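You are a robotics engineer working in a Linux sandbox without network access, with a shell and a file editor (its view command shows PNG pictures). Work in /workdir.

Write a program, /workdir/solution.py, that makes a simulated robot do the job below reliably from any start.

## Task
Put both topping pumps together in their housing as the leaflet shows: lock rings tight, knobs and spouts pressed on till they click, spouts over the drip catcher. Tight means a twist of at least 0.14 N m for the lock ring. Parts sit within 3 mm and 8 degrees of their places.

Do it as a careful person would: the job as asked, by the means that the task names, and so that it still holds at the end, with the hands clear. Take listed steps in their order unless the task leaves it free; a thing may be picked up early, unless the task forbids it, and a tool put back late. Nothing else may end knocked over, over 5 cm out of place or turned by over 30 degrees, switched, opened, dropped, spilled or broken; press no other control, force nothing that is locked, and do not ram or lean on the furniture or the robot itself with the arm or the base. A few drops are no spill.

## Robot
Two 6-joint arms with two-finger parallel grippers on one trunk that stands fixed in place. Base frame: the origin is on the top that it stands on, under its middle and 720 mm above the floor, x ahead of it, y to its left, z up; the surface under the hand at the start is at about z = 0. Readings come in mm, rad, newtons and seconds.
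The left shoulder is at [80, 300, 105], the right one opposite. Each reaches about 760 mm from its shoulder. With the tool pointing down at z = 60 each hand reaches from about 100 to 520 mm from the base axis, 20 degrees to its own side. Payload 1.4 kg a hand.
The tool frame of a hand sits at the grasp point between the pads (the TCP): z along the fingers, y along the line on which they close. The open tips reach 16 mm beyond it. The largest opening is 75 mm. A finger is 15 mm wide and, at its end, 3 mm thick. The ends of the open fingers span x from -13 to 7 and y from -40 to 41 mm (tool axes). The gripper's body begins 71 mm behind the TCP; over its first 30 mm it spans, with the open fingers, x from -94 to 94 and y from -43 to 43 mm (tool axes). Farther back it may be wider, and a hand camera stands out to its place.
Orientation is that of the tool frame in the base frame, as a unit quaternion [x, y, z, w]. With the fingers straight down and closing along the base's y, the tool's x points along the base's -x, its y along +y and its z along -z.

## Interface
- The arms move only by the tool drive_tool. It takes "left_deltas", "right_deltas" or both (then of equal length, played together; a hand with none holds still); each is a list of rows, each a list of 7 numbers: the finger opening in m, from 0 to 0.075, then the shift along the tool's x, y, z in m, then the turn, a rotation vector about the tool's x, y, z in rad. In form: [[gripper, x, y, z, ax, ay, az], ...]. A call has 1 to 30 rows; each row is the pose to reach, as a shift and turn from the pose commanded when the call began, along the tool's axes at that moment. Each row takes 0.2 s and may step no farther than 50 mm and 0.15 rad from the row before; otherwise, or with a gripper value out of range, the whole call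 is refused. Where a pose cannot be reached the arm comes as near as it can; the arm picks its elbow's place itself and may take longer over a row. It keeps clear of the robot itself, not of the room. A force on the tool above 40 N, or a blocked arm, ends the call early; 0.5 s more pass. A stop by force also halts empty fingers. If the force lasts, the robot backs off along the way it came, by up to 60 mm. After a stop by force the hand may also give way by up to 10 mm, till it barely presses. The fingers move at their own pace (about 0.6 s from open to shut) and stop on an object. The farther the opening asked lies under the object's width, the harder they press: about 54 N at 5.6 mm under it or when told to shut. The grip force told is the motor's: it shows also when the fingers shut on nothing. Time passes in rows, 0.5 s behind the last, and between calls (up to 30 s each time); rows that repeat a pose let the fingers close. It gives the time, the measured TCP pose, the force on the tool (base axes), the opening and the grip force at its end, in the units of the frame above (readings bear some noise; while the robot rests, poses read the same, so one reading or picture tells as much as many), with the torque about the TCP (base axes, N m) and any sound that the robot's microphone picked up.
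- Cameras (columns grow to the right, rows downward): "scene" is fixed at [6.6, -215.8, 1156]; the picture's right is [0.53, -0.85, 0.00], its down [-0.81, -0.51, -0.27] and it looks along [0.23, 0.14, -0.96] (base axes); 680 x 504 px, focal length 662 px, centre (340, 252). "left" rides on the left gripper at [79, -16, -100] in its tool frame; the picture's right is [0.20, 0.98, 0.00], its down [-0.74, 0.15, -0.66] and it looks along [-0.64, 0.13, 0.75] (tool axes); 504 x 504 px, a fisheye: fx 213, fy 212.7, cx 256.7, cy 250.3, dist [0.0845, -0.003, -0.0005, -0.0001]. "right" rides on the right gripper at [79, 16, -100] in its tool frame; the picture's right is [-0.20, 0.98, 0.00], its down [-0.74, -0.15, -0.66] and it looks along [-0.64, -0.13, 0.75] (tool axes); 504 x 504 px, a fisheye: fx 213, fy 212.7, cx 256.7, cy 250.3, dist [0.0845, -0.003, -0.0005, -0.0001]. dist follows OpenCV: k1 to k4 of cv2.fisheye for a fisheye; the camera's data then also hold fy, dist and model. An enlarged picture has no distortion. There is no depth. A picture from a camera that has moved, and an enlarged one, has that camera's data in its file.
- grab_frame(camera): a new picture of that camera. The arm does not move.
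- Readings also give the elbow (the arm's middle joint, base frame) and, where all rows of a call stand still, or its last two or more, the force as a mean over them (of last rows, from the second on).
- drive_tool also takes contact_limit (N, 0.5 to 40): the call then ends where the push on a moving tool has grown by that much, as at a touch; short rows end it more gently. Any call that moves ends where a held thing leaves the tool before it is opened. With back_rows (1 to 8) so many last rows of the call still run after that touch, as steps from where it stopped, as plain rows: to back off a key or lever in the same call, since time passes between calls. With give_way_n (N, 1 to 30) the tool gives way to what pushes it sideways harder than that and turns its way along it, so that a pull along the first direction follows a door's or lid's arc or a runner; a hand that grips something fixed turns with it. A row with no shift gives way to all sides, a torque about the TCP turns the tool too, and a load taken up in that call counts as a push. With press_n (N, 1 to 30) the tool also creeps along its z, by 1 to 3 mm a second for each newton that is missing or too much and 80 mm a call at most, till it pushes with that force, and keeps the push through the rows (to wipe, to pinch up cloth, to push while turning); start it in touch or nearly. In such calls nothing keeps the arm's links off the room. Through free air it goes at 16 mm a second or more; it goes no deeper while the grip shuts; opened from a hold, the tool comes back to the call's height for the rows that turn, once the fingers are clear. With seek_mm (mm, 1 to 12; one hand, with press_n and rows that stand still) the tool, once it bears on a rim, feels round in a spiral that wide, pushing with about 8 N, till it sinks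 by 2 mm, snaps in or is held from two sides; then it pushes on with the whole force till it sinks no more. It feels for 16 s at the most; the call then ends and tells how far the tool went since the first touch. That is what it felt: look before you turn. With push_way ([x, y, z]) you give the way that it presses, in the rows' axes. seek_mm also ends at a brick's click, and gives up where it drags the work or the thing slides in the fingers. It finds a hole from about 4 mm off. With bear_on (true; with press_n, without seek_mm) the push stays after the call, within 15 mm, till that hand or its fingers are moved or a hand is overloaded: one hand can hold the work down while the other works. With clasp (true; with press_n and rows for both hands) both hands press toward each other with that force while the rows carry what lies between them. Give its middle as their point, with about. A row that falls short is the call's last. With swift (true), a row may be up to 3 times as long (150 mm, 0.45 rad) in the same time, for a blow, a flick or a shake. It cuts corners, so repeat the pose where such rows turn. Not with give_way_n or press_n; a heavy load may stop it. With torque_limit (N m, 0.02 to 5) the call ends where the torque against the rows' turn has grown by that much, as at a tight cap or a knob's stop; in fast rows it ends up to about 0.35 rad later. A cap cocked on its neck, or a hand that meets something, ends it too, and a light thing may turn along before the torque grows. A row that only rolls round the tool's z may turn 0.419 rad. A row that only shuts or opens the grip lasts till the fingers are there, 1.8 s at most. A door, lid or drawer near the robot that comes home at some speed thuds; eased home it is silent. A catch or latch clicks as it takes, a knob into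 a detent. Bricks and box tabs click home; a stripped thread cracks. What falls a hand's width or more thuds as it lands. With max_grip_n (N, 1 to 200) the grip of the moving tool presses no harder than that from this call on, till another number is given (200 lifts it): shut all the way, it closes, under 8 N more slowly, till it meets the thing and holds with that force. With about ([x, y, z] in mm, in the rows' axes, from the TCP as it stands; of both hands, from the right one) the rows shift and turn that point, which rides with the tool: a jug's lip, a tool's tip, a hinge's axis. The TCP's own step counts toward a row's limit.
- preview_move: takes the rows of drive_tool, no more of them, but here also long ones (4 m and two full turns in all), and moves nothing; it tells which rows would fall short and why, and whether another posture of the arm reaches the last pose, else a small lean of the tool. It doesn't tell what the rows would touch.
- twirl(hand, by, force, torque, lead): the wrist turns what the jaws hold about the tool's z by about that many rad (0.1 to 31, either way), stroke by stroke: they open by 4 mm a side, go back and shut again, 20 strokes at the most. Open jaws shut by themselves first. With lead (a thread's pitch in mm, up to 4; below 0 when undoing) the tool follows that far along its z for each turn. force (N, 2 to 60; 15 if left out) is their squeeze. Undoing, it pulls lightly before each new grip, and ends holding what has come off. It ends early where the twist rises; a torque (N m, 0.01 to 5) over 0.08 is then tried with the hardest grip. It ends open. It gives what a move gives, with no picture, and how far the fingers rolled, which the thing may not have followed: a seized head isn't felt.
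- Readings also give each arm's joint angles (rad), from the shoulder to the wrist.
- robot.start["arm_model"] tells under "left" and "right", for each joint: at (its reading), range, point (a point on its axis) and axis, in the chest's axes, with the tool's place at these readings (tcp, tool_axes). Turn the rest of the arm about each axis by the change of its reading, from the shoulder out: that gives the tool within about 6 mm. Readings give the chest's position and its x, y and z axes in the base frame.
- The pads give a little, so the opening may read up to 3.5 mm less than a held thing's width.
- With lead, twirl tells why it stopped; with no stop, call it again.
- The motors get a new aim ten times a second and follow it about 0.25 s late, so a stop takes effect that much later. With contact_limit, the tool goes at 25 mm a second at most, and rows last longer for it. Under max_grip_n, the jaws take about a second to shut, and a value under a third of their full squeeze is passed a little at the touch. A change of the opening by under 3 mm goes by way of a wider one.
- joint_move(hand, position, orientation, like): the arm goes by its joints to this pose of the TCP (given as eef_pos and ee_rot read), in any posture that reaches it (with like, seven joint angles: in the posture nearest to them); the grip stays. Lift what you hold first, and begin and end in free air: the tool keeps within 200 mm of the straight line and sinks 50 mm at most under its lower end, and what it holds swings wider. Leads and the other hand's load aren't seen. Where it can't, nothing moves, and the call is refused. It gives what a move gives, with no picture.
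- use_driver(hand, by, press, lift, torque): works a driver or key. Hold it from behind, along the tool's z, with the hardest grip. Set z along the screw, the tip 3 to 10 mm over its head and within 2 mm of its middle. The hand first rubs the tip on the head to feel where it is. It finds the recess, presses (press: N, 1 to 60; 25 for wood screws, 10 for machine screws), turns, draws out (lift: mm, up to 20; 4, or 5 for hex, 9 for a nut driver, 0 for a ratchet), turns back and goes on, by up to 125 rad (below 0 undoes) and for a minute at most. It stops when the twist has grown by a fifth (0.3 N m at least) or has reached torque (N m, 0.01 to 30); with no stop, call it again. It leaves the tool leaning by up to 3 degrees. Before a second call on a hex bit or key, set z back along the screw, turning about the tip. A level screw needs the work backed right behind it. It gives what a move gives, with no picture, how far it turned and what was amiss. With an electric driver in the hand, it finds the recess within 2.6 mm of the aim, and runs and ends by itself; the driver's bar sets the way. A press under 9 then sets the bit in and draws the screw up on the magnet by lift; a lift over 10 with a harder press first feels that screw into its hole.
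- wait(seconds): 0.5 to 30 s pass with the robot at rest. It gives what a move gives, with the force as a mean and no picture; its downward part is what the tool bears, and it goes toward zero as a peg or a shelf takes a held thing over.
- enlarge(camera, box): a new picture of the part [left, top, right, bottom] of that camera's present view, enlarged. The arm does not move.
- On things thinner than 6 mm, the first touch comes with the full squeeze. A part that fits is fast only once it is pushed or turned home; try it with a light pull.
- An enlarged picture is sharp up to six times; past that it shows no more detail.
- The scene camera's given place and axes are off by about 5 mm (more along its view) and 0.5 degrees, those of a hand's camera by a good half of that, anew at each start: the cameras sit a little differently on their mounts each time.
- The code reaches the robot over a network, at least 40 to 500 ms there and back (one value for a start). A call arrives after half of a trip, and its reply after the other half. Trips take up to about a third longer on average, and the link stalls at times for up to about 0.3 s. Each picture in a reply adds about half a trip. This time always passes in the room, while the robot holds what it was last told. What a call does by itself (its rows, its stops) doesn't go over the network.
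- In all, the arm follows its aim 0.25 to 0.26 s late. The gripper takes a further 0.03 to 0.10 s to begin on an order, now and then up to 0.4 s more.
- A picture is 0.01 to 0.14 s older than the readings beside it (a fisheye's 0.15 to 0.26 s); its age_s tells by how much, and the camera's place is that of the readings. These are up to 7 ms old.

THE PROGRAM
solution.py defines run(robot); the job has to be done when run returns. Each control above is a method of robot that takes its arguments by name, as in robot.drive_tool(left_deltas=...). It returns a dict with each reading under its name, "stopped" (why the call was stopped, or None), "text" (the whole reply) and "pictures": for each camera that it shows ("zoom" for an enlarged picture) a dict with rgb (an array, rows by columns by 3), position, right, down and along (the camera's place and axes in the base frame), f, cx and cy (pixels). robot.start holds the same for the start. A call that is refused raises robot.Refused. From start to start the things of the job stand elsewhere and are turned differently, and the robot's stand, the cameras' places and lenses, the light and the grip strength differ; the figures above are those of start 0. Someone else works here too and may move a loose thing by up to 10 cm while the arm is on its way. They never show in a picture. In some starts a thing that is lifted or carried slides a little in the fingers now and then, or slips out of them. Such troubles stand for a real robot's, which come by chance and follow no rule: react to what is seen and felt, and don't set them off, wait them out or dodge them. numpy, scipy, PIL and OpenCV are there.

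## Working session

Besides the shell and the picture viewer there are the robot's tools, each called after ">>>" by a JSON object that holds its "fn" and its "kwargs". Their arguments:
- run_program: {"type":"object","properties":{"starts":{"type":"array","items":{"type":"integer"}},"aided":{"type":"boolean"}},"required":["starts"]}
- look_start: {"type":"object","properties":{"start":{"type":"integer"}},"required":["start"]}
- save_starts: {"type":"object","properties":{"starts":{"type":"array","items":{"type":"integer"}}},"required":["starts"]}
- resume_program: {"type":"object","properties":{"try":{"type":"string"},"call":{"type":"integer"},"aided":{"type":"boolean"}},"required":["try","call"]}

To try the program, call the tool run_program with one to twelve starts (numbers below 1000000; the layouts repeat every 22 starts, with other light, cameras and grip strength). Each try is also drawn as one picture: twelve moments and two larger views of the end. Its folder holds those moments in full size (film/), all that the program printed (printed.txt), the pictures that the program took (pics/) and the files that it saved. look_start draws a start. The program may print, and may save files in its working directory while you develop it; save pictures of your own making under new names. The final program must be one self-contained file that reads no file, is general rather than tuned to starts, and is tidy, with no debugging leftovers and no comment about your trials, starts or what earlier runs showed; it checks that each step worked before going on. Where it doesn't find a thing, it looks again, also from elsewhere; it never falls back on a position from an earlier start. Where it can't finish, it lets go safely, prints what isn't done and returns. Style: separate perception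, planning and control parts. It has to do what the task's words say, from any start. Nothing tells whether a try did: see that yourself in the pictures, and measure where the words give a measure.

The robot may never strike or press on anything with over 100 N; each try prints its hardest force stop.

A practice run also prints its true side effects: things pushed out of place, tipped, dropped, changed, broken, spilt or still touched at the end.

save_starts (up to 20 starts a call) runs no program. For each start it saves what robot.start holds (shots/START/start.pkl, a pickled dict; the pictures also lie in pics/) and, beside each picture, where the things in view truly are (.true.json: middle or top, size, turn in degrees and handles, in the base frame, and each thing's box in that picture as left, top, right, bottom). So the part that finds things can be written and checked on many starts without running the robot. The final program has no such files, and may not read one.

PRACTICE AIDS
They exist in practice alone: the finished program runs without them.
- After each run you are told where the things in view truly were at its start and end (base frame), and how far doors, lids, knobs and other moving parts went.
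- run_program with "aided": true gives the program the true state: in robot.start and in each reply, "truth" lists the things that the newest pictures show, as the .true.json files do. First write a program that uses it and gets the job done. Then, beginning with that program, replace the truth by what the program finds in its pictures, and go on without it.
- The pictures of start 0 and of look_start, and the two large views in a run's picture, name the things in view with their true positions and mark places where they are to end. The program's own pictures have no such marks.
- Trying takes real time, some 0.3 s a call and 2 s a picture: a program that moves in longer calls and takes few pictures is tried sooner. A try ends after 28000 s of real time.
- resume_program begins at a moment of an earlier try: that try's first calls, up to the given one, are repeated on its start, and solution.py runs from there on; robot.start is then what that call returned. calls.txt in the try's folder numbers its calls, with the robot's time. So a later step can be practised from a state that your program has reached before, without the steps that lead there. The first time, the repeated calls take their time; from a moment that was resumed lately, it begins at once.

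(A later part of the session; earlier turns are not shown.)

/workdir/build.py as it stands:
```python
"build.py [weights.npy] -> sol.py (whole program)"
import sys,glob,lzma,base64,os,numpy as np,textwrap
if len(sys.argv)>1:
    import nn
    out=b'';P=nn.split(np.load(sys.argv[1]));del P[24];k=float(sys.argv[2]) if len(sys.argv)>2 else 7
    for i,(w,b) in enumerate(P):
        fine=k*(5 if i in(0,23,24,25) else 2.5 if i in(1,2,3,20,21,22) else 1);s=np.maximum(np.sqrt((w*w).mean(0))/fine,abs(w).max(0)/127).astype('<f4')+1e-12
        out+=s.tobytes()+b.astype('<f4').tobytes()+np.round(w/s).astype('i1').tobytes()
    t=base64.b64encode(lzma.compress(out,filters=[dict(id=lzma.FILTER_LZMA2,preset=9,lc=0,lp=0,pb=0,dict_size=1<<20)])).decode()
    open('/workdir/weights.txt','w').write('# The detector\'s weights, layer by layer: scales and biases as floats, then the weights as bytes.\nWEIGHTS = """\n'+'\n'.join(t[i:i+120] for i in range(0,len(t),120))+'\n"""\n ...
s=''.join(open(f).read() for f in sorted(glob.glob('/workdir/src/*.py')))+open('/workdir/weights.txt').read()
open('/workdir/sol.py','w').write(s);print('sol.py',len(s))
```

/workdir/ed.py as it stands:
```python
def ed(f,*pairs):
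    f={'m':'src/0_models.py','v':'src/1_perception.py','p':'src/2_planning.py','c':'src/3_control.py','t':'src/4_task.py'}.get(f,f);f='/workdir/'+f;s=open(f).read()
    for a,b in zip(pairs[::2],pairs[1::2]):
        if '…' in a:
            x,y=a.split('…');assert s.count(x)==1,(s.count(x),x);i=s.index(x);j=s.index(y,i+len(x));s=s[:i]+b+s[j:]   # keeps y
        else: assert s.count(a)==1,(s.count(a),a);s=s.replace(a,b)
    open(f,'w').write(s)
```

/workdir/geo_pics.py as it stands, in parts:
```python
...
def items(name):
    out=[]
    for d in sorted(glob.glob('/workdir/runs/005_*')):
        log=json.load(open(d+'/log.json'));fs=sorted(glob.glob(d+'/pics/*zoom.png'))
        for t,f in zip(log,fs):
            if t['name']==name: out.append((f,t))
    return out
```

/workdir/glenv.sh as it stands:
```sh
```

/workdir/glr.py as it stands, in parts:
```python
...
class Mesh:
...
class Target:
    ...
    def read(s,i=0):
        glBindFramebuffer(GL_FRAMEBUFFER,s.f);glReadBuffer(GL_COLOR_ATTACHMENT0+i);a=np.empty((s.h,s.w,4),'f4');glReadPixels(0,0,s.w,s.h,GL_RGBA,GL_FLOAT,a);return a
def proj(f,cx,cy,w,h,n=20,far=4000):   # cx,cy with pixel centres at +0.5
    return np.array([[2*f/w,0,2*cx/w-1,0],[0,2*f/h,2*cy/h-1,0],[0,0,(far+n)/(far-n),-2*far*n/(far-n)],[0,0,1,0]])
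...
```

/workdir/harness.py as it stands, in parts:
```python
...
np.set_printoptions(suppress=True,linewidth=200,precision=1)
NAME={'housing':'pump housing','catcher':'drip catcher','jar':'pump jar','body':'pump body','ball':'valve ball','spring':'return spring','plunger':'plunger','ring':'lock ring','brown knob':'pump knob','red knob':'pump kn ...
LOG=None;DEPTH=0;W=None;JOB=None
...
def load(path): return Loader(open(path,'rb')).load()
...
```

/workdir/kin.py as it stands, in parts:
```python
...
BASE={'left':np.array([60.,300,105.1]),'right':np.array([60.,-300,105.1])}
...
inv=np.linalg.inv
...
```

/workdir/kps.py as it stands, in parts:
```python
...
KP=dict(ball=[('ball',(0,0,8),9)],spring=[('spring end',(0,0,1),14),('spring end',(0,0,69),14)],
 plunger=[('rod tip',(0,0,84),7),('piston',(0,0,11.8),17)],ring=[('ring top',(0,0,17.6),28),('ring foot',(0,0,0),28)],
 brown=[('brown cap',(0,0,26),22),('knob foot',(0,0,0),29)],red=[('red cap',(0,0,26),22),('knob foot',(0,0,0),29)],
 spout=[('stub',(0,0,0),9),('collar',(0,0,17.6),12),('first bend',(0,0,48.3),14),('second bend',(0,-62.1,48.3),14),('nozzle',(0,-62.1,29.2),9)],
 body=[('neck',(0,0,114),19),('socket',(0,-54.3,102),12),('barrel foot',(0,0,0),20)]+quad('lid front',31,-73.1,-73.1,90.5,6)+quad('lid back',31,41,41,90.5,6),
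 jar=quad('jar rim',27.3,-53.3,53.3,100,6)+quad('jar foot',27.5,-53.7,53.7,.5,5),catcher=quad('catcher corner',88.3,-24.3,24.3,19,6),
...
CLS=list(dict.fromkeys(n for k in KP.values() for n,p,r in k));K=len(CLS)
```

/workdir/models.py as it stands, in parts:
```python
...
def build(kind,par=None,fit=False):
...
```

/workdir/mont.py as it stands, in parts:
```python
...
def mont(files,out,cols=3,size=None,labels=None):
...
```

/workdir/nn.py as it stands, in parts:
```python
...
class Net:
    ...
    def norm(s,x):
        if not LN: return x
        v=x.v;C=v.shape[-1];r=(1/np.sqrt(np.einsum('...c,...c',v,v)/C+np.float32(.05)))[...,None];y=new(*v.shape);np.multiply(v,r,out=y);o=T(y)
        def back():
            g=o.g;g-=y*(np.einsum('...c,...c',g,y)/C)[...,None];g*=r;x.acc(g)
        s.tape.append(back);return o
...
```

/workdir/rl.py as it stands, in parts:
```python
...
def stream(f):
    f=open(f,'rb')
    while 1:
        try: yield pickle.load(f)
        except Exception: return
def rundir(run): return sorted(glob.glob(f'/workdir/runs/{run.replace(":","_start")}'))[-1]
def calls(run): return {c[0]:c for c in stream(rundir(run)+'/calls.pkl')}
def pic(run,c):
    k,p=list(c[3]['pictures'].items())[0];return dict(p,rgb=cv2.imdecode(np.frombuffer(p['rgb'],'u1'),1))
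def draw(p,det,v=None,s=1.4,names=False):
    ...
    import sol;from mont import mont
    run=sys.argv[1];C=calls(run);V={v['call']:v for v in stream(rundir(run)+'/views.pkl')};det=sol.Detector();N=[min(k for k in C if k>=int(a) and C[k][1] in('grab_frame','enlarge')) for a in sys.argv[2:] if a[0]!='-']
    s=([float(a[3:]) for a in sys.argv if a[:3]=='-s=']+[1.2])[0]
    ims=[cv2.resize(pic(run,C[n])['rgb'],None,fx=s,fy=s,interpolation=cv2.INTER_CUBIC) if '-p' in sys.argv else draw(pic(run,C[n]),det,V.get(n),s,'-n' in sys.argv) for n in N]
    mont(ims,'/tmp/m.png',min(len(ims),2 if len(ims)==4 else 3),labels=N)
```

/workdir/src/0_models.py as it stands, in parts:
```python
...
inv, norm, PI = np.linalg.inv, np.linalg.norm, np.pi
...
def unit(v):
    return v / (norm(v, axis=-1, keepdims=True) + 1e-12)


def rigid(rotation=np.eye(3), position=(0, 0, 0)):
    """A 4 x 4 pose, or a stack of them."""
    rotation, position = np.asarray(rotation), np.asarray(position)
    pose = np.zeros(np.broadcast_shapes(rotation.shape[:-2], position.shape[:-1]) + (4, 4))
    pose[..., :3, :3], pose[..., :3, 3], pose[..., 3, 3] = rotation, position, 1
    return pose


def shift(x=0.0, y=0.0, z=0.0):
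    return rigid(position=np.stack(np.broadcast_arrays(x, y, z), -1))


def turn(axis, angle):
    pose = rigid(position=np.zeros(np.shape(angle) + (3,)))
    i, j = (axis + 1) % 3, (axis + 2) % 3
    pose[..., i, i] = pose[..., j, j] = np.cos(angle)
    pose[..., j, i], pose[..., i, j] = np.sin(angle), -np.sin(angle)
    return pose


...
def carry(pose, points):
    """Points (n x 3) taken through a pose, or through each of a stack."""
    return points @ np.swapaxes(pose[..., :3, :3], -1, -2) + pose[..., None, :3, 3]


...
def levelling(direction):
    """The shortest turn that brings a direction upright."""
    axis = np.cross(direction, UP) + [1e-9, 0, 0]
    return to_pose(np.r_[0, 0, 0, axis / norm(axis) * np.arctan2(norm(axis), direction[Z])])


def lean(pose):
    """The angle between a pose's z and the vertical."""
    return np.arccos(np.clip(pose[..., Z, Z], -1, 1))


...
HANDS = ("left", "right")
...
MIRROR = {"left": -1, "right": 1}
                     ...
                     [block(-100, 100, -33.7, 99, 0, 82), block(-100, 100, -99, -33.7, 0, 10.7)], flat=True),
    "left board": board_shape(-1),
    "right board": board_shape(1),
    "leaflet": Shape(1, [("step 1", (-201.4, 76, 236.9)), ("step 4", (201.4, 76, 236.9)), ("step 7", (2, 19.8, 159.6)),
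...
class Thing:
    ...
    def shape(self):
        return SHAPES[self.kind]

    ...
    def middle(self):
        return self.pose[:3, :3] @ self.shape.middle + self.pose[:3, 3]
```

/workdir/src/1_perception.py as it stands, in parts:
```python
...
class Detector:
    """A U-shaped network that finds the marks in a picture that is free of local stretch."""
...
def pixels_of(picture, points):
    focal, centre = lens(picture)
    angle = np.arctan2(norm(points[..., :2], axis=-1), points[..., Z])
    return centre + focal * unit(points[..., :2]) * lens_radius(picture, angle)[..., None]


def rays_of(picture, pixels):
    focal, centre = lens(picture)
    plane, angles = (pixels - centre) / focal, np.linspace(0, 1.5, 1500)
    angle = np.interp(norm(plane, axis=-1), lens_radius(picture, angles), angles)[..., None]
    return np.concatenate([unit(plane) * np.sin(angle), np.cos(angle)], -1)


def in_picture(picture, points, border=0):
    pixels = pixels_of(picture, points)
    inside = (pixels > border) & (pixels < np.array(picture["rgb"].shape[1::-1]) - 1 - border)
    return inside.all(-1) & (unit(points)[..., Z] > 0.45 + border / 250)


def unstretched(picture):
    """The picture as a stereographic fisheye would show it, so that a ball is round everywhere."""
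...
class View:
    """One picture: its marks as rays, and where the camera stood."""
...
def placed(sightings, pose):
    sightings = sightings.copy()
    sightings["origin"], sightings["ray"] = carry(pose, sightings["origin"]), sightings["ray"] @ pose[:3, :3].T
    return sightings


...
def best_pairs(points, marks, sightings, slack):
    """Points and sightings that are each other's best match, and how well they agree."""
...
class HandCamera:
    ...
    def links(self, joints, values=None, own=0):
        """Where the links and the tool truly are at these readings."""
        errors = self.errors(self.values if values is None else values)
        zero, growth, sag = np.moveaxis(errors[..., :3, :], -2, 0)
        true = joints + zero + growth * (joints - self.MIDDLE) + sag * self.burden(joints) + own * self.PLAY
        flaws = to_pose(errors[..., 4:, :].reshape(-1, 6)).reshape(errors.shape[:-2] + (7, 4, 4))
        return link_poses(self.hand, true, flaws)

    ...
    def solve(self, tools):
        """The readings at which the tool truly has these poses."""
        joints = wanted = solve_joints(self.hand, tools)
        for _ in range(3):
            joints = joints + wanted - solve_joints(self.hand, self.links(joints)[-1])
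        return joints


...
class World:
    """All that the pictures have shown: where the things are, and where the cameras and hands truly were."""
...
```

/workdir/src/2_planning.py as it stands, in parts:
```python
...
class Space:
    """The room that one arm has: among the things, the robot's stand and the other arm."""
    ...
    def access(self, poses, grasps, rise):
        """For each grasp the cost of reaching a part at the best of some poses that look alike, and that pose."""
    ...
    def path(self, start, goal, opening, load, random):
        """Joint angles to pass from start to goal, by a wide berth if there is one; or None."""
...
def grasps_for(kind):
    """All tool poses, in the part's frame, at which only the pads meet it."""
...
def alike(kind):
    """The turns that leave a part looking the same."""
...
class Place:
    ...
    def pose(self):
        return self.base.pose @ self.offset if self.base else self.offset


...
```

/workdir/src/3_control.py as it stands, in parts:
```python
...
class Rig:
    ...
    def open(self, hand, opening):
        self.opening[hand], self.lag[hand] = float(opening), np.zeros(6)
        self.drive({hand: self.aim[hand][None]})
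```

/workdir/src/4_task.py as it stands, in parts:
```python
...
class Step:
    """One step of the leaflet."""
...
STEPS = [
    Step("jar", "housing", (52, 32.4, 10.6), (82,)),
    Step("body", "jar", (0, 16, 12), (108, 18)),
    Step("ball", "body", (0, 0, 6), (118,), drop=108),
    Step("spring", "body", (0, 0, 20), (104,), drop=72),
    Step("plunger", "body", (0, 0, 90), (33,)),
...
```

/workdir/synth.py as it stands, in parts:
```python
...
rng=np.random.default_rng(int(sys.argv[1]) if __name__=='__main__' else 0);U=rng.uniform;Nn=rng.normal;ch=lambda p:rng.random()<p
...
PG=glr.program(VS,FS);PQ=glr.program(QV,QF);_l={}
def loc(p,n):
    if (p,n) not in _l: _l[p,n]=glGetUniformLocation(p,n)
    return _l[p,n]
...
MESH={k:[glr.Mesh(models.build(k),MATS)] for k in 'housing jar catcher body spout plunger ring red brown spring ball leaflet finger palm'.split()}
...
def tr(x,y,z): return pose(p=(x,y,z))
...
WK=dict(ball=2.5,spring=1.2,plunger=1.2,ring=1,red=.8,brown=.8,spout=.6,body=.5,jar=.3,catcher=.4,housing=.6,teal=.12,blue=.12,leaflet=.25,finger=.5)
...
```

```bash
cd /workdir && cat > label.py <<'EOF'
"label.py RUN:START... [-v]: labels the real pictures of aided harness runs -> data/rRUN.pkl   (. ./glenv.sh first)"
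from rl import *
import synth,sol,glr,kin
from synth import MESH,KP,CLS,PG,loc,WK
from OpenGL.GL import *
from sol import carry,inv,norm,unit,SHAPES,lean
from harness import NAME
KIND={'left board':'blue','right board':'teal','brown knob':'brown','red knob':'red'};N=640;TG=glr.Target(N,N,3);rng=np.random.default_rng(0)
for k in('blue','teal'): MESH[k]=[glr.Mesh(synth.models.build(k),synth.MATS)]
det=sol.Detector()
def check(v,truth):
    "per thing: 1 good, 0 wrong, None unknown"
    P={}
    for i,(k,T,h,f) in enumerate(v['things']):
        m=carry(T,SHAPES[k].middle[None])[0];c=[u for u in truth if u['name']==NAME.get(k)]
        if c:
            u=min(c,key=lambda u:norm(u['centre']-m))
            if norm(u['centre']-m)<60 or len(c)==2: P[i]=(m,np.array(u['centre']),u)
    ok=[None]*len(v['things'])
    if len(P)<4: return ok,[]
    a,b=[np.array([p[k] for p in P.values()]) for k in(0,1)];A=np.c_[(b-b.mean(0))/300,np.ones(len(b))];w=np.ones(len(a))
    for k in range(10):
        G=np.linalg.solve(A.T@(w[:,None]*A)+np.diag([.02,.02,.3,1e-6]),A.T@(w[:,None]*(a-b)));e=norm(a-b-A@G,axis=1);w=1/(1+(e/max(1.5,20*.6**k))**2)
    for (i,(m,c,u)),e in zip(P.items(),e):
        k,T=v['things'][i][:2];d=np.degrees(lean(T));dt=0 if k=='ball' else min(abs(d-u['tilt']),abs(180-d-u['tilt']) if k=='spring' else 999)
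        ok[i]=int(e<(3.5 if k=='spout' else 2.6) and dt<(3 if SHAPES[k].radius>40 and k!='spout' else 6))
    return ok,[u for u in truth if all(u is not p[2] or not ok[i] for i,p in P.items())]
def labels(p,v,ok,cams,stray):
    O=[(KIND.get(k,k),T) for k,T,h,f in v['things']];ok=list(ok)
    for h,(q,w) in v['tools'].items():
        F=cams[h].links(q);G=v['pose']@inv(v['mount']) if h==v['cam'] else F[-1]
        O+=[('palm',G),('finger',G@synth.tr(0,w/2,0)),('finger',G@np.diag([1.,-1,1,1])@synth.tr(0,w/2,0)),('l4',F[3]),('l3',F[2]),('l2',F[1]),('base',synth.tr(60,kin.BASE[h][1],0))]+[('cam'+h,G)]*(h!=v['cam'])
        ok+=[int(h==v['cam'])]*(len(O)-len(ok))
    O.append(('mast',np.eye(4)));H,W=p['rgb'].shape[:2];R=sol.rays_of(p,np.array([[W/2,H/2],[0,0],[W,0],[0,H],[W,H]]));a=min(np.arccos((R[1:]@R[0]).min()),1.1)
    C=v['pose']@inv(sol.levelling(R[0]));fp=N/2/np.tan(a);Ci=inv(C);TG.use();glUseProgram(PG);glUniformMatrix4fv(loc(PG,'VP'),1,True,(glr.proj(fp,N/2,N/2,N,N)@Ci).astype('f4'))
    for i,(k,T) in enumerate(O): glUniformMatrix4fv(loc(PG,'M'),1,True,T.astype('f4'));glUniform1f(loc(PG,'id'),i+1);MESH[k][0].draw()
    ids=TG.read(0)[...,3];D=TG.read(1)[...,3];L=[]
    for i,(k,T) in enumerate(O):
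        for name,pt,rho in KP.get(k,[]):
            P=carry(T,np.array([pt],float));Xc=carry(inv(v['pose']),P)[0];X=carry(Ci,P)[0];uo=sol.pixels_of(p,Xc)
            if X[2]<25 or (uo<-30).any() or (uo>[W+30,H+30]).any(): continue
            sc=(norm(Xc)+Xc[2])/2/p['f'];up=fp*X[:2]/X[2]+(N-1)/2;s=X[2]/fp;a,b=np.clip(up-rho/s*1.5,0,N).astype(int),np.clip(up+rho/s*1.5+2,0,N).astype(int);y,x=np.nonzero(ids[a[1]:b[1],a[0]:b[0]]==i+1);y+=a[1];x+=a[0];z=D[y,x]
            vis=(((x-(N-1)/2)*z/fp-X[0])**2+((y-(N-1)/2)*z/fp-X[1])**2+(z-X[2])**2<rho*rho).sum()*s*s*unit(X)[2]/(np.pi*rho*rho)
            if not ok[i] or not sol.in_picture(p['raw'],Xc,1): L.append((CLS.index(name),*uo,sc,-int(min(7,1+5/sc)),0))
            elif vis>.025 and sc<5: L.append((CLS.index(name),*uo,sc,vis>.09 and sc<2.8,WK[k]*(1+2*(i<len(v['things']) and bool(v['things'][i][2] or v['things'][i][3])))))
            elif sc<5: L.append((CLS.index(name),*uo,sc,0,0))
    lost={k for k,s in SHAPES.items() if sum(t[0]==k for t in v['things'])<s.count}|{k for k in NAME for u in stray if u['name']==NAME[k]}
    return np.float32(L).reshape(-1,6),{c for k in lost for c in SHAPES[k].mark_ids}
for run in [a for a in sys.argv[1:] if a[0]!='-']:
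    import harness
    d=rundir(run);C=calls(run);V=list(stream(d+'/views.pkl'));cams=harness.load(max(glob.glob(d+'/ck*.pkl'),key=os.path.getmtime)).world.cameras;out=[];S={}
    for v in V:
        raw=pic(run,C[v['call']]);v['ok'],v['stray']=check(v,C[v['call']][3].get('truth') or []);seen=sol.placed(sol.View(0,'',raw,det,None,None).seen,v['pose']);v['fit']=0
        for k,T,h,f in v['things']:
            i,j,ag=sol.best_pairs(carry(T,SHAPES[k].marks),SHAPES[k].mark_ids,seen,1.5);S.setdefault(k,[]).append((*carry(T,SHAPES[k].marks).ravel(),ag@seen['trust'][j]));v['fit']+=ag@seen['trust'][j]
    S={k:np.array(s) for k,s in S.items()}
    for v in V:
        if v['fit']<2.5: continue
        for i,(k,T,h,f) in enumerate(v['things']):
            if v['ok'][i] is None: s=S[k];s=np.sort(s[abs(s[:,:-1]-carry(T,SHAPES[k].marks).ravel()).max(1)<2.5,-1])[-3:];v['ok'][i]=int(s.sum()>min(1.1*len(SHAPES[k].marks),5))
        raw=pic(run,C[v['call']]);p=dict(sol.unstretched(raw),raw=raw);L,lost=labels(p,v,v['ok'],cams,v['stray']);w=L[:,5]*(L[:,4]>0)/np.maximum(L[:,3],.5)**2;hw=np.array(p['rgb'].shape[1::-1])
        for k in range(3):
            if w.sum()<.3 or hw.min()<240: break
            c=np.clip(L[rng.choice(len(L),p=w/w.sum()),1:3]+rng.uniform(-60,60,2)-120,0,hw-240).astype(int);M=L[:,:5].copy();M[:,1:3]-=c;w=w*np.where((abs(M[:,1:3]-120)<100).all(1),.02,1)
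            M=np.vstack([M[(abs(M[:,1:3]-120)<150).all(1)],np.float32([(c_,120,120,1,-60) for c_ in lost]).reshape(-1,5)]);out.append((np.ascontiguousarray(p['rgb'][c[1]:c[1]+240,c[0]:c[0]+240]),M))
    print(run,len(V),'views',len(out),'crops',int(sum((L[:,4]>0).sum() for _,L in out)),'labels',flush=True)
    if '-v' in sys.argv:
        from mont import mont
        mont([synth.draw(out[i][0],(lambda L:L[L[:,4]>0])(out[i][1]),1.5) for i in rng.permutation(len(out))[:12]],'/tmp/m.png',4)
    else: pickle.dump([(cv2.imencode('.jpg',im[...,::-1],[cv2.IMWRITE_JPEG_QUALITY,95,cv2.IMWRITE_JPEG_SAMPLING_FACTOR,cv2.IMWRITE_JPEG_SAMPLING_FACTOR_444])[1].tobytes(),L) for im,L in out],open(f'/workdir/data/r{os.path.basename(d)}.pkl','wb'))
EOF
python3 build.py ema.npy; . ./glenv.sh; time python3 label.py 013:10 -v
```

```text
sol.py 487331
013:10 167 views 452 crops 7859 labels
real	0m29.914s
user	0m26.831s
sys	0m0.957s
```

View /tmp/m.png

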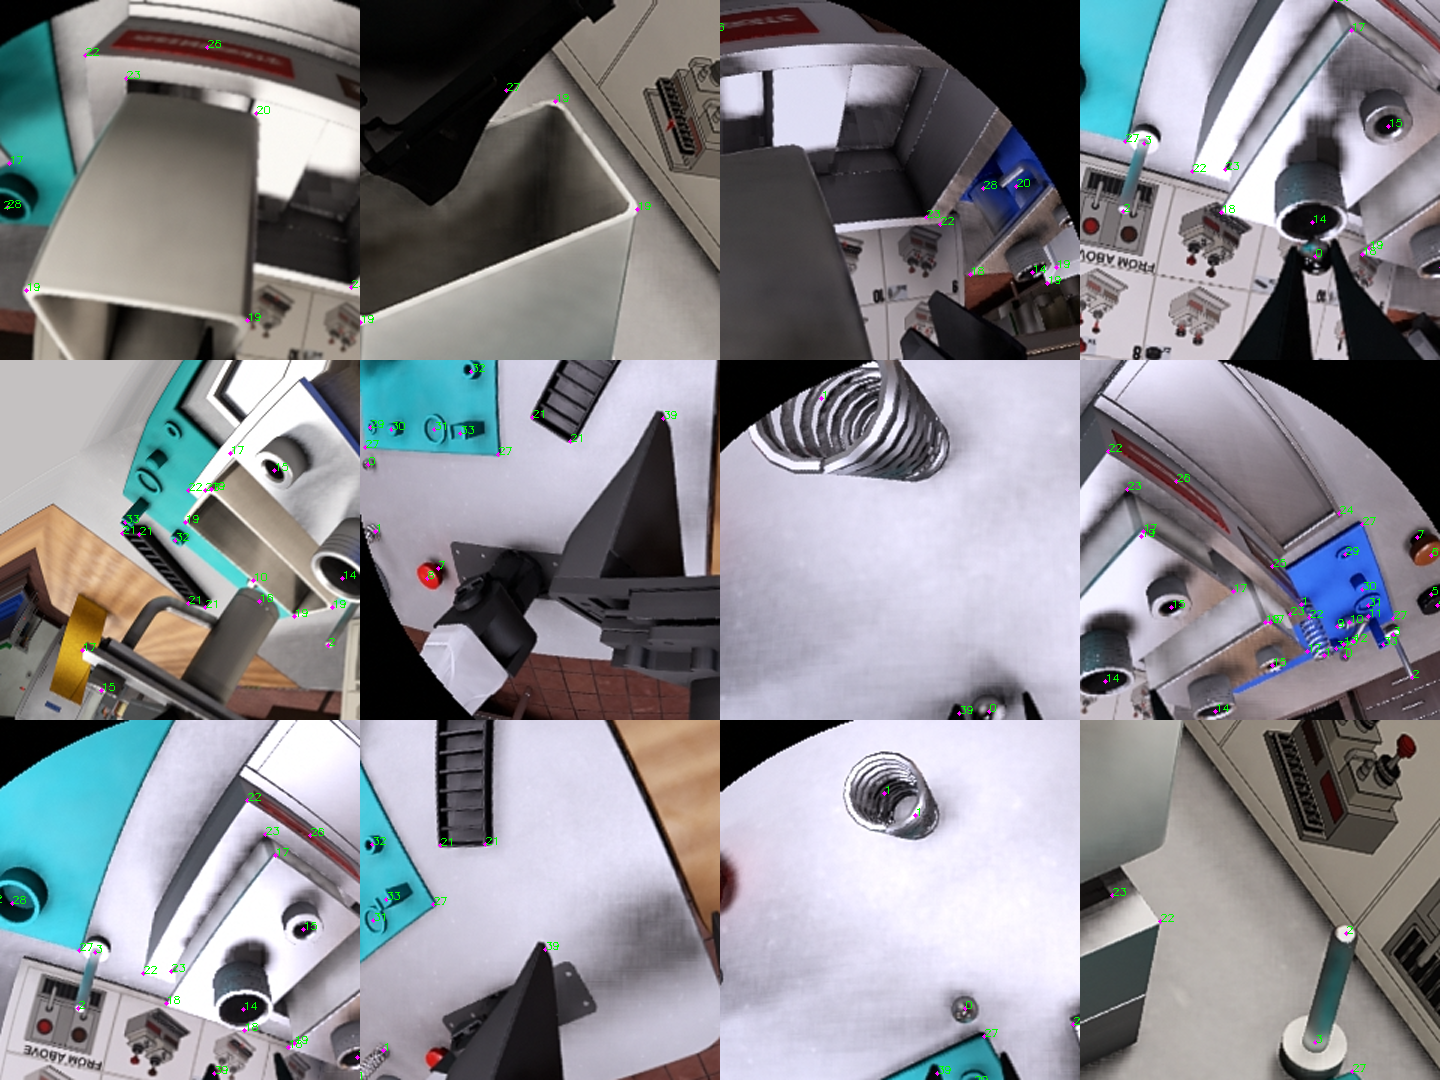

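```bash
cd /workdir && . ./glenv.sh; ls runs; time python3 label.py 013:10 013:3 013:6 013:9 $(ls runs | grep -E '^01[12]' | sed 's/_start/:/') 2>&1 | tail -20; echo "0.1 1" > ctl.txt
```

```text
003_start9
004_start0
004_start1
004_start3
004_start4
005_start11
005_start12
005_start15
005_start18
005_start19
005_start21
005_start29
005_start30
005_start35
005_start38
005_start6
005_start9
006_start0
006_start12
006_start20
006_start35
007_start12
007_start23
007_start3
007_start9
008_start1
008_start10
008_start14
008_start7
009_start0
010_start0
011_start0
011_start1
011_start3
011_start4
012_start10
012_start3
012_start6
012_start9
013_start10
013_start3
013_start6
013_start9
013:10 167 views 452 crops 7859 labels
013:3 128 views 361 crops 5406 labels
013:6 114 views 300 crops 4689 labels
013:9 111 views 287 crops 4375 labels
011:0 27 views 69 crops 1053 labels
011:1 26 views 63 crops 1047 labels
011:3 27 views 73 crops 1188 labels
011:4 26 views 59 crops 1133 labels
012:10 39 views 83 crops 1702 labels
012:3 39 views 95 crops 1551 labels
012:6 42 views 66 crops 1411 labels
012:9 39 views 90 crops 1666 labels
real	2m7.861s
user	1m59.019s
sys	0m1.263s
```

```bash
cd /workdir && cat ed.py t_plan.py; ls runs/013_start10
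```

```text
def ed(f,*pairs):
    f={'m':'src/0_models.py','v':'src/1_perception.py','p':'src/2_planning.py','c':'src/3_control.py','t':'src/4_task.py'}.get(f,f);f='/workdir/'+f;s=open(f).read()
    for a,b in zip(pairs[::2],pairs[1::2]):
        if '…' in a:
            x,y=a.split('…');assert s.count(x)==1,(s.count(x),x);i=s.index(x);j=s.index(y,i+len(x));s=s[:i]+b+s[j:]   # keeps y
        else: assert s.count(a)==1,(s.count(a),a);s=s.replace(a,b)
    open(f,'w').write(s)
"offline: whole job with a fake robot from a survey checkpoint"
import os;os.environ['OPENBLAS_NUM_THREADS']='1'
import sys,glob,pickle,time,harness as H,sol;from sol import *
class Fake:
    class Refused(Exception): pass
    n=0;t=0;truth=[]
def drive(s,rows,**o):
    s.reading=dict(s.reading)
    for h,q in rows.items():
        T=tool_pose(h,np.vstack([s.aim[h],q]));d=to_step(inv(T[:-1])@T[1:]);assert norm(d[:,:3],axis=1).max()<50 and norm(d[:,3:],axis=1).max()<.15
        s.aim[h]=q[-1];s.reading[h+'_joint angles']=np.insert(mirrored(h,q[-1])+[0,0,0,0,PI/2,0],2,0);s.reading[h+'_width']=s.opening[h] or s.w
    H.W.n+=1;H.W.t+=.8+.2*len(q)
Rig.drive=drive;Assembly.look=lambda *a,**k:[];sol.support_for=lambda *a:9;Assembly.survey=lambda s:None
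tk=Assembly.take
def take(s,m): s.rig.w=m.grasp['width'];tk(s,m)
Assembly.take=take
def down(s,m,over): s.reach(m.hand,m.give)
Assembly.press_home=Assembly.screw_on=down;Assembly.search=lambda *a:False
H.CFG={};H.checkpoint=lambda j:None;H.VF=open('/dev/null','wb');H.dump_view=lambda *a:None;H.instrument();Assembly.PATIENCE=4
for run in sys.argv[1:]:
    H.W=Fake();H.W.start=pickle.load(open(f'runs/{run}/calls.pkl','rb'))[3];H.LOG=open(f'/tmp/plan_{run}.txt','w')
    job=H.JOB=H.load(min(glob.glob(f'runs/{run}/ck*'),key=os.path.getmtime));t0=time.process_time();out=[]
    for step in STEPS:
        n=H.W.t
        try:
            while job.open_sides(step): job.fit_one(step)
            out.append(f'{step.kind} {H.W.t-n:.0f}')
        except Setback as e:
            out.append(f'{step.kind} FAIL({len(job.world.all(step.kind))})')
            if job.held: job.held.hand=None
            for side in job.open_sides(step):
                t=Thing(step.kind,shift(z=-step.drop)@job.place(step,side).pose,fitted=True);job.world.things.append(t);job.world.memory=job.world.memory.extended([t]);job.fitted[step.kind,side]=t
    print(run,f'cpu {time.process_time()-t0:.0f} t {H.W.t:.0f}',', '.join(out),flush=True)
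calls.pkl
calls.txt
ck109.pkl
ck131.pkl
ck168.pkl
ck193.pkl
ck216.pkl
ck238.pkl
ck262.pkl
ck280.pkl
ck299.pkl
ck306.pkl
ck311.pkl
ck37.pkl
ck58.pkl
ck71.pkl
ck87.pkl
film
film.png
log.txt
pics
printed.txt
solution.py
views.pkl
```

```bash
cd /workdir && cat > t_goal.py <<'EOF'
"offline: which grasps reach the seats, for the housing poses of all layouts"
import os;os.environ['OPENBLAS_NUM_THREADS']='1'
import sys,glob,pickle,time,harness as H,sol;from sol import *
HS=[(303,-25,-90),(303,-125,-90),(303,175,-90),(253,-175,-90),(325,-212,-94),(305,-206,89),(303,-225,-90),(287,184,93),(319,-223,-10),(322,75,-90),(179,-133,-88),(306,-66,-96),(298,70,171),(382,55,-89),(389,-39,87),(388,-228,7),(303,25,-90)]
def world_for(x,y,yaw,upto):
    w=World({h:rigid(np.array([[-.2*s,.98,0],[-.74,-.15*s,-.66],[-.64,-.13*s,.75]]).T,(79,16*s,-100)) for h,s in MIRROR.items()});h=Thing('housing',shift(x,y)@turn(Z,np.radians(yaw)))
    w.things=[h,Thing('leaflet',shift(565,y)@turn(Z,-PI/2))];F={}
    for st in STEPS:
        if st.kind==upto: break
        for s in st.sides: F[st.kind,s]=t=Thing(st.kind,F.get((st.base,s),h).pose@shift(s*st.seat[0],*st.seat[1:]),fitted=True);w.things.append(t)
    return w,F,st
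if __name__=='__main__':
  for kind in sys.argv[1:]:
    G=grasps_for(kind);print(kind,len(G))
    for hs in HS:
        w,F,st=world_for(*hs,kind);out=[]
        for s in st.sides:
            P=F.get((st.base,s),w.things[0]).pose@shift(s*st.seat[0],st.seat[1],st.seat[2]+st.drop)
            for h in HANDS:
                c,_=Space(w,h).access(P@alike(kind),G,st.stops[0]-st.drop);ok=np.isfinite(c);gz=G['pose'][:,X,Z]
                out.append(f"{h[0]}{ok.sum():4d} {c.min():4.1f}"+(f" ({(ok&(gz>.5)).sum():3d},{(ok&(gz<-.5)).sum():3d})" if kind=='spout' else ''))
        print(f'{str(hs):18}',' | '.join(out))
EOF
python3 - <<'EOF'
from ed import ed
ed('t','    Step("jar", "housing"…]\n\n\nclass Assembly','''    Step("jar", "housing", (51.7, 33, 12), (80,)),
    Step("body", "jar", (0, 16, 14), (98, 18)),
    Step("ball", "body", (0, 0, 2), (122,), drop=112),
    Step("spring", "body", (0, 0, 8), (116,), drop=80),
    Step("plunger", "body", (0, 0, 78), (45,)),
    Step("ring", "body", (0, 0, 100.5), (70, 24)),
    Step("brown knob", "plunger", (0, 0, 72), (20,), sides=(-1,)),
    Step("red knob", "plunger", (0, 0, 72), (20,), sides=(1,)),
    Step("spout", "body", (0, -54.3, 91.4), (19,)),
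    Step("catcher", "housing", (0, -67.5, 6.2), (14,), sides=(0,)),
''')
EOF
python3 build.py; time python3 t_goal.py spout "brown knob" ring
```

```text
sol.py 487327
spout 2586
(303, -25, -90)    l 165  0.8 ( 50,  0) | r 159  0.7 (  0, 42) | l 145  0.6 ( 45,  0) | r 138  0.9 (  0, 55)
(303, -125, -90)   l 206  0.6 (104,  0) | r 115  0.9 (  0, 26) | l  65  1.5 ( 45,  0) | r  76  0.8 (  0,  8)
(303, 175, -90)    l  77  0.8 (  4,  0) | r  57  1.8 (  0, 45) | l  84  0.9 ( 16,  0) | r 193  0.8 (  0,128)
(253, -175, -90)   l 127  1.7 (118,  0) | r  89  0.8 (  0,  8) | l  41  1.9 ( 41,  0) | r  51  1.0 (  0,  0)
(325, -212, -94)   l 190  1.2 (132,  0) | r  86  0.8 (  0, 16) | l  57  1.8 ( 45,  0) | r  78  0.7 (  0,  4)
(305, -206, 89)    l   8  2.7 (  0,  8) | r  32  0.6 (  0,  0) | l 129  1.4 (  0,125) | r  30  0.7 (  0,  0)
(303, -225, -90)   l 164  1.5 (144,  0) | r  72  0.8 (  0,  4) | l  57  1.8 ( 45,  0) | r  55  0.8 (  0,  0)
(287, 184, 93)     l  28  0.9 (  0,  0) | r 119  1.3 (115,  0) | l  32  0.7 (  0,  0) | r   8  2.7 (  8,  0)
(319, -223, -10)   l  63  1.8 ( 59,  0) | r   5  2.0 (  4,  0) | l   0  inf (  0,  0) | r  29  1.9 ( 23,  0)
(322, 75, -90)     l 117  0.8 ( 44,  0) | r 115  0.8 (  0, 45) | l 116  1.0 ( 33,  0) | r 187  0.9 (  0, 76)
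(179, -133, -88)   l  46  1.9 ( 46,  0) | r   7  2.3 (  0,  4) | l   7  2.7 (  7,  0) | r   0  inf (  0,  0)
(306, -66, -96)    l 129  1.0 ( 63,  0) | r 149  0.5 (  0, 30) | l 139  1.0 ( 45,  0) | r 162  0.8 (  0, 49)
(298, 70, 171)     l 131  0.6 (  0, 32) | r  16  1.3 (  0,  0) | l 132  0.6 (  0, 31) | r  35  0.8 (  0,  9)
(382, 55, -89)     l 148  0.6 ( 60,  0) | r  98  1.8 (  0, 45) | l 120  1.0 ( 42,  0) | r 157  1.0 (  0, 78)
(389, -39, 87)     l   7  2.9 (  0,  3) | r  93  0.7 ( 67,  0) | l 101  1.2 (  0, 81) | r  13  1.5 (  3,  0)
(388, -228, 7)     l  52  2.7 ( 48,  0) | r  37  1.9 ( 37,  0) | l   0  inf (  0,  0) | r  26  2.0 ( 26,  0)
(303, 25, -90)     l 138  0.9 ( 55,  0) | r 145  0.6 (  0, 45) | l 159  0.7 ( 42,  0) | r 165  0.8 (  0, 50)
brown knob 136
(303, -25, -90)    l  42  0.8 | r  34  0.9
(303, -125, -90)   l  31  1.3 | r  46  0.8
(303, 175, -90)    l  48  0.8 | r  15  2.9
(253, -175, -90)   l  33  1.1 | r  43  0.8
(325, -212, -94)   l  20  2.3 | r  44  0.8
(305, -206, 89)    l  16  2.6 | r  20  1.3
(303, -225, -90)   l  20  2.2 | r  44  0.8
(287, 184, 93)     l  25  0.9 | r  42  1.1
(319, -223, -10)   l  27  1.7 | r  29  0.9
(322, 75, -90)     l  41  0.8 | r  20  1.8
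(179, -133, -88)   l  42  0.8 | r  27  0.9
(306, -66, -96)    l  44  0.9 | r  31  0.8
(298, 70, 171)     l  44  0.8 | r  36  0.8
(382, 55, -89)     l  42  0.8 | r  20  2.1
(389, -39, 87)     l  28  1.3 | r  49  0.8
(388, -228, 7)     l  20  2.3 | r  47  0.8
(303, 25, -90)     l  46  0.8 | r  28  1.3
ring 136
(303, -25, -90)    l  50  0.8 | r  37  0.8 | l  29  1.3 | r  54  0.6
(303, -125, -90)   l  40  1.3 | r  49  0.6 | l  20  2.3 | r  50  0.5
(303, 175, -90)    l  48  0.5 | r  15  3.0 | l  41  0.5 | r  39  1.6
(253, -175, -90)   l  43  0.9 | r  45  0.5 | l  12  2.6 | r  47  0.5
(325, -212, -94)   l  20  2.3 | r  44  0.5 | l  10  4.3 | r  49  0.5
(305, -206, 89)    l  16  3.0 | r  20  0.8 | l  37  1.4 | r  42  0.5
(303, -225, -90)   l  24  2.1 | r  40  0.5 | l   8  4.5 | r  45  0.5
(287, 184, 93)     l  41  0.5 | r  43  1.1 | l  19  0.9 | r  20  2.3
(319, -223, -10)   l  33  1.6 | r  49  0.5 | l  16  2.4 | r  41  0.5
(322, 75, -90)     l  52  0.5 | r  24  1.8 | l  44  0.8 | r  46  0.7
(179, -133, -88)   l  54  0.8 | r  40  0.5 | l  24  1.5 | r  21  0.7
(306, -66, -96)    l  46  0.8 | r  44  0.8 | l  25  1.6 | r  50  0.5
(298, 70, 171)     l  45  0.8 | r  47  0.8 | l  45  0.5 | r  49  0.6
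(382, 55, -89)     l  49  0.8 | r  20  2.0 | l  41  1.3 | r  37  1.3
(389, -39, 87)     l  36  1.3 | r  54  0.5 | l  51  0.6 | r  43  0.8
(388, -228, 7)     l  20  2.1 | r  49  0.5 | l  16  2.9 | r  39  0.8
(303, 25, -90)     l  54  0.6 | r  29  1.3 | l  37  0.8 | r  50  0.8
real	0m6.439s
user	0m5.917s
sys	0m0.227s
```

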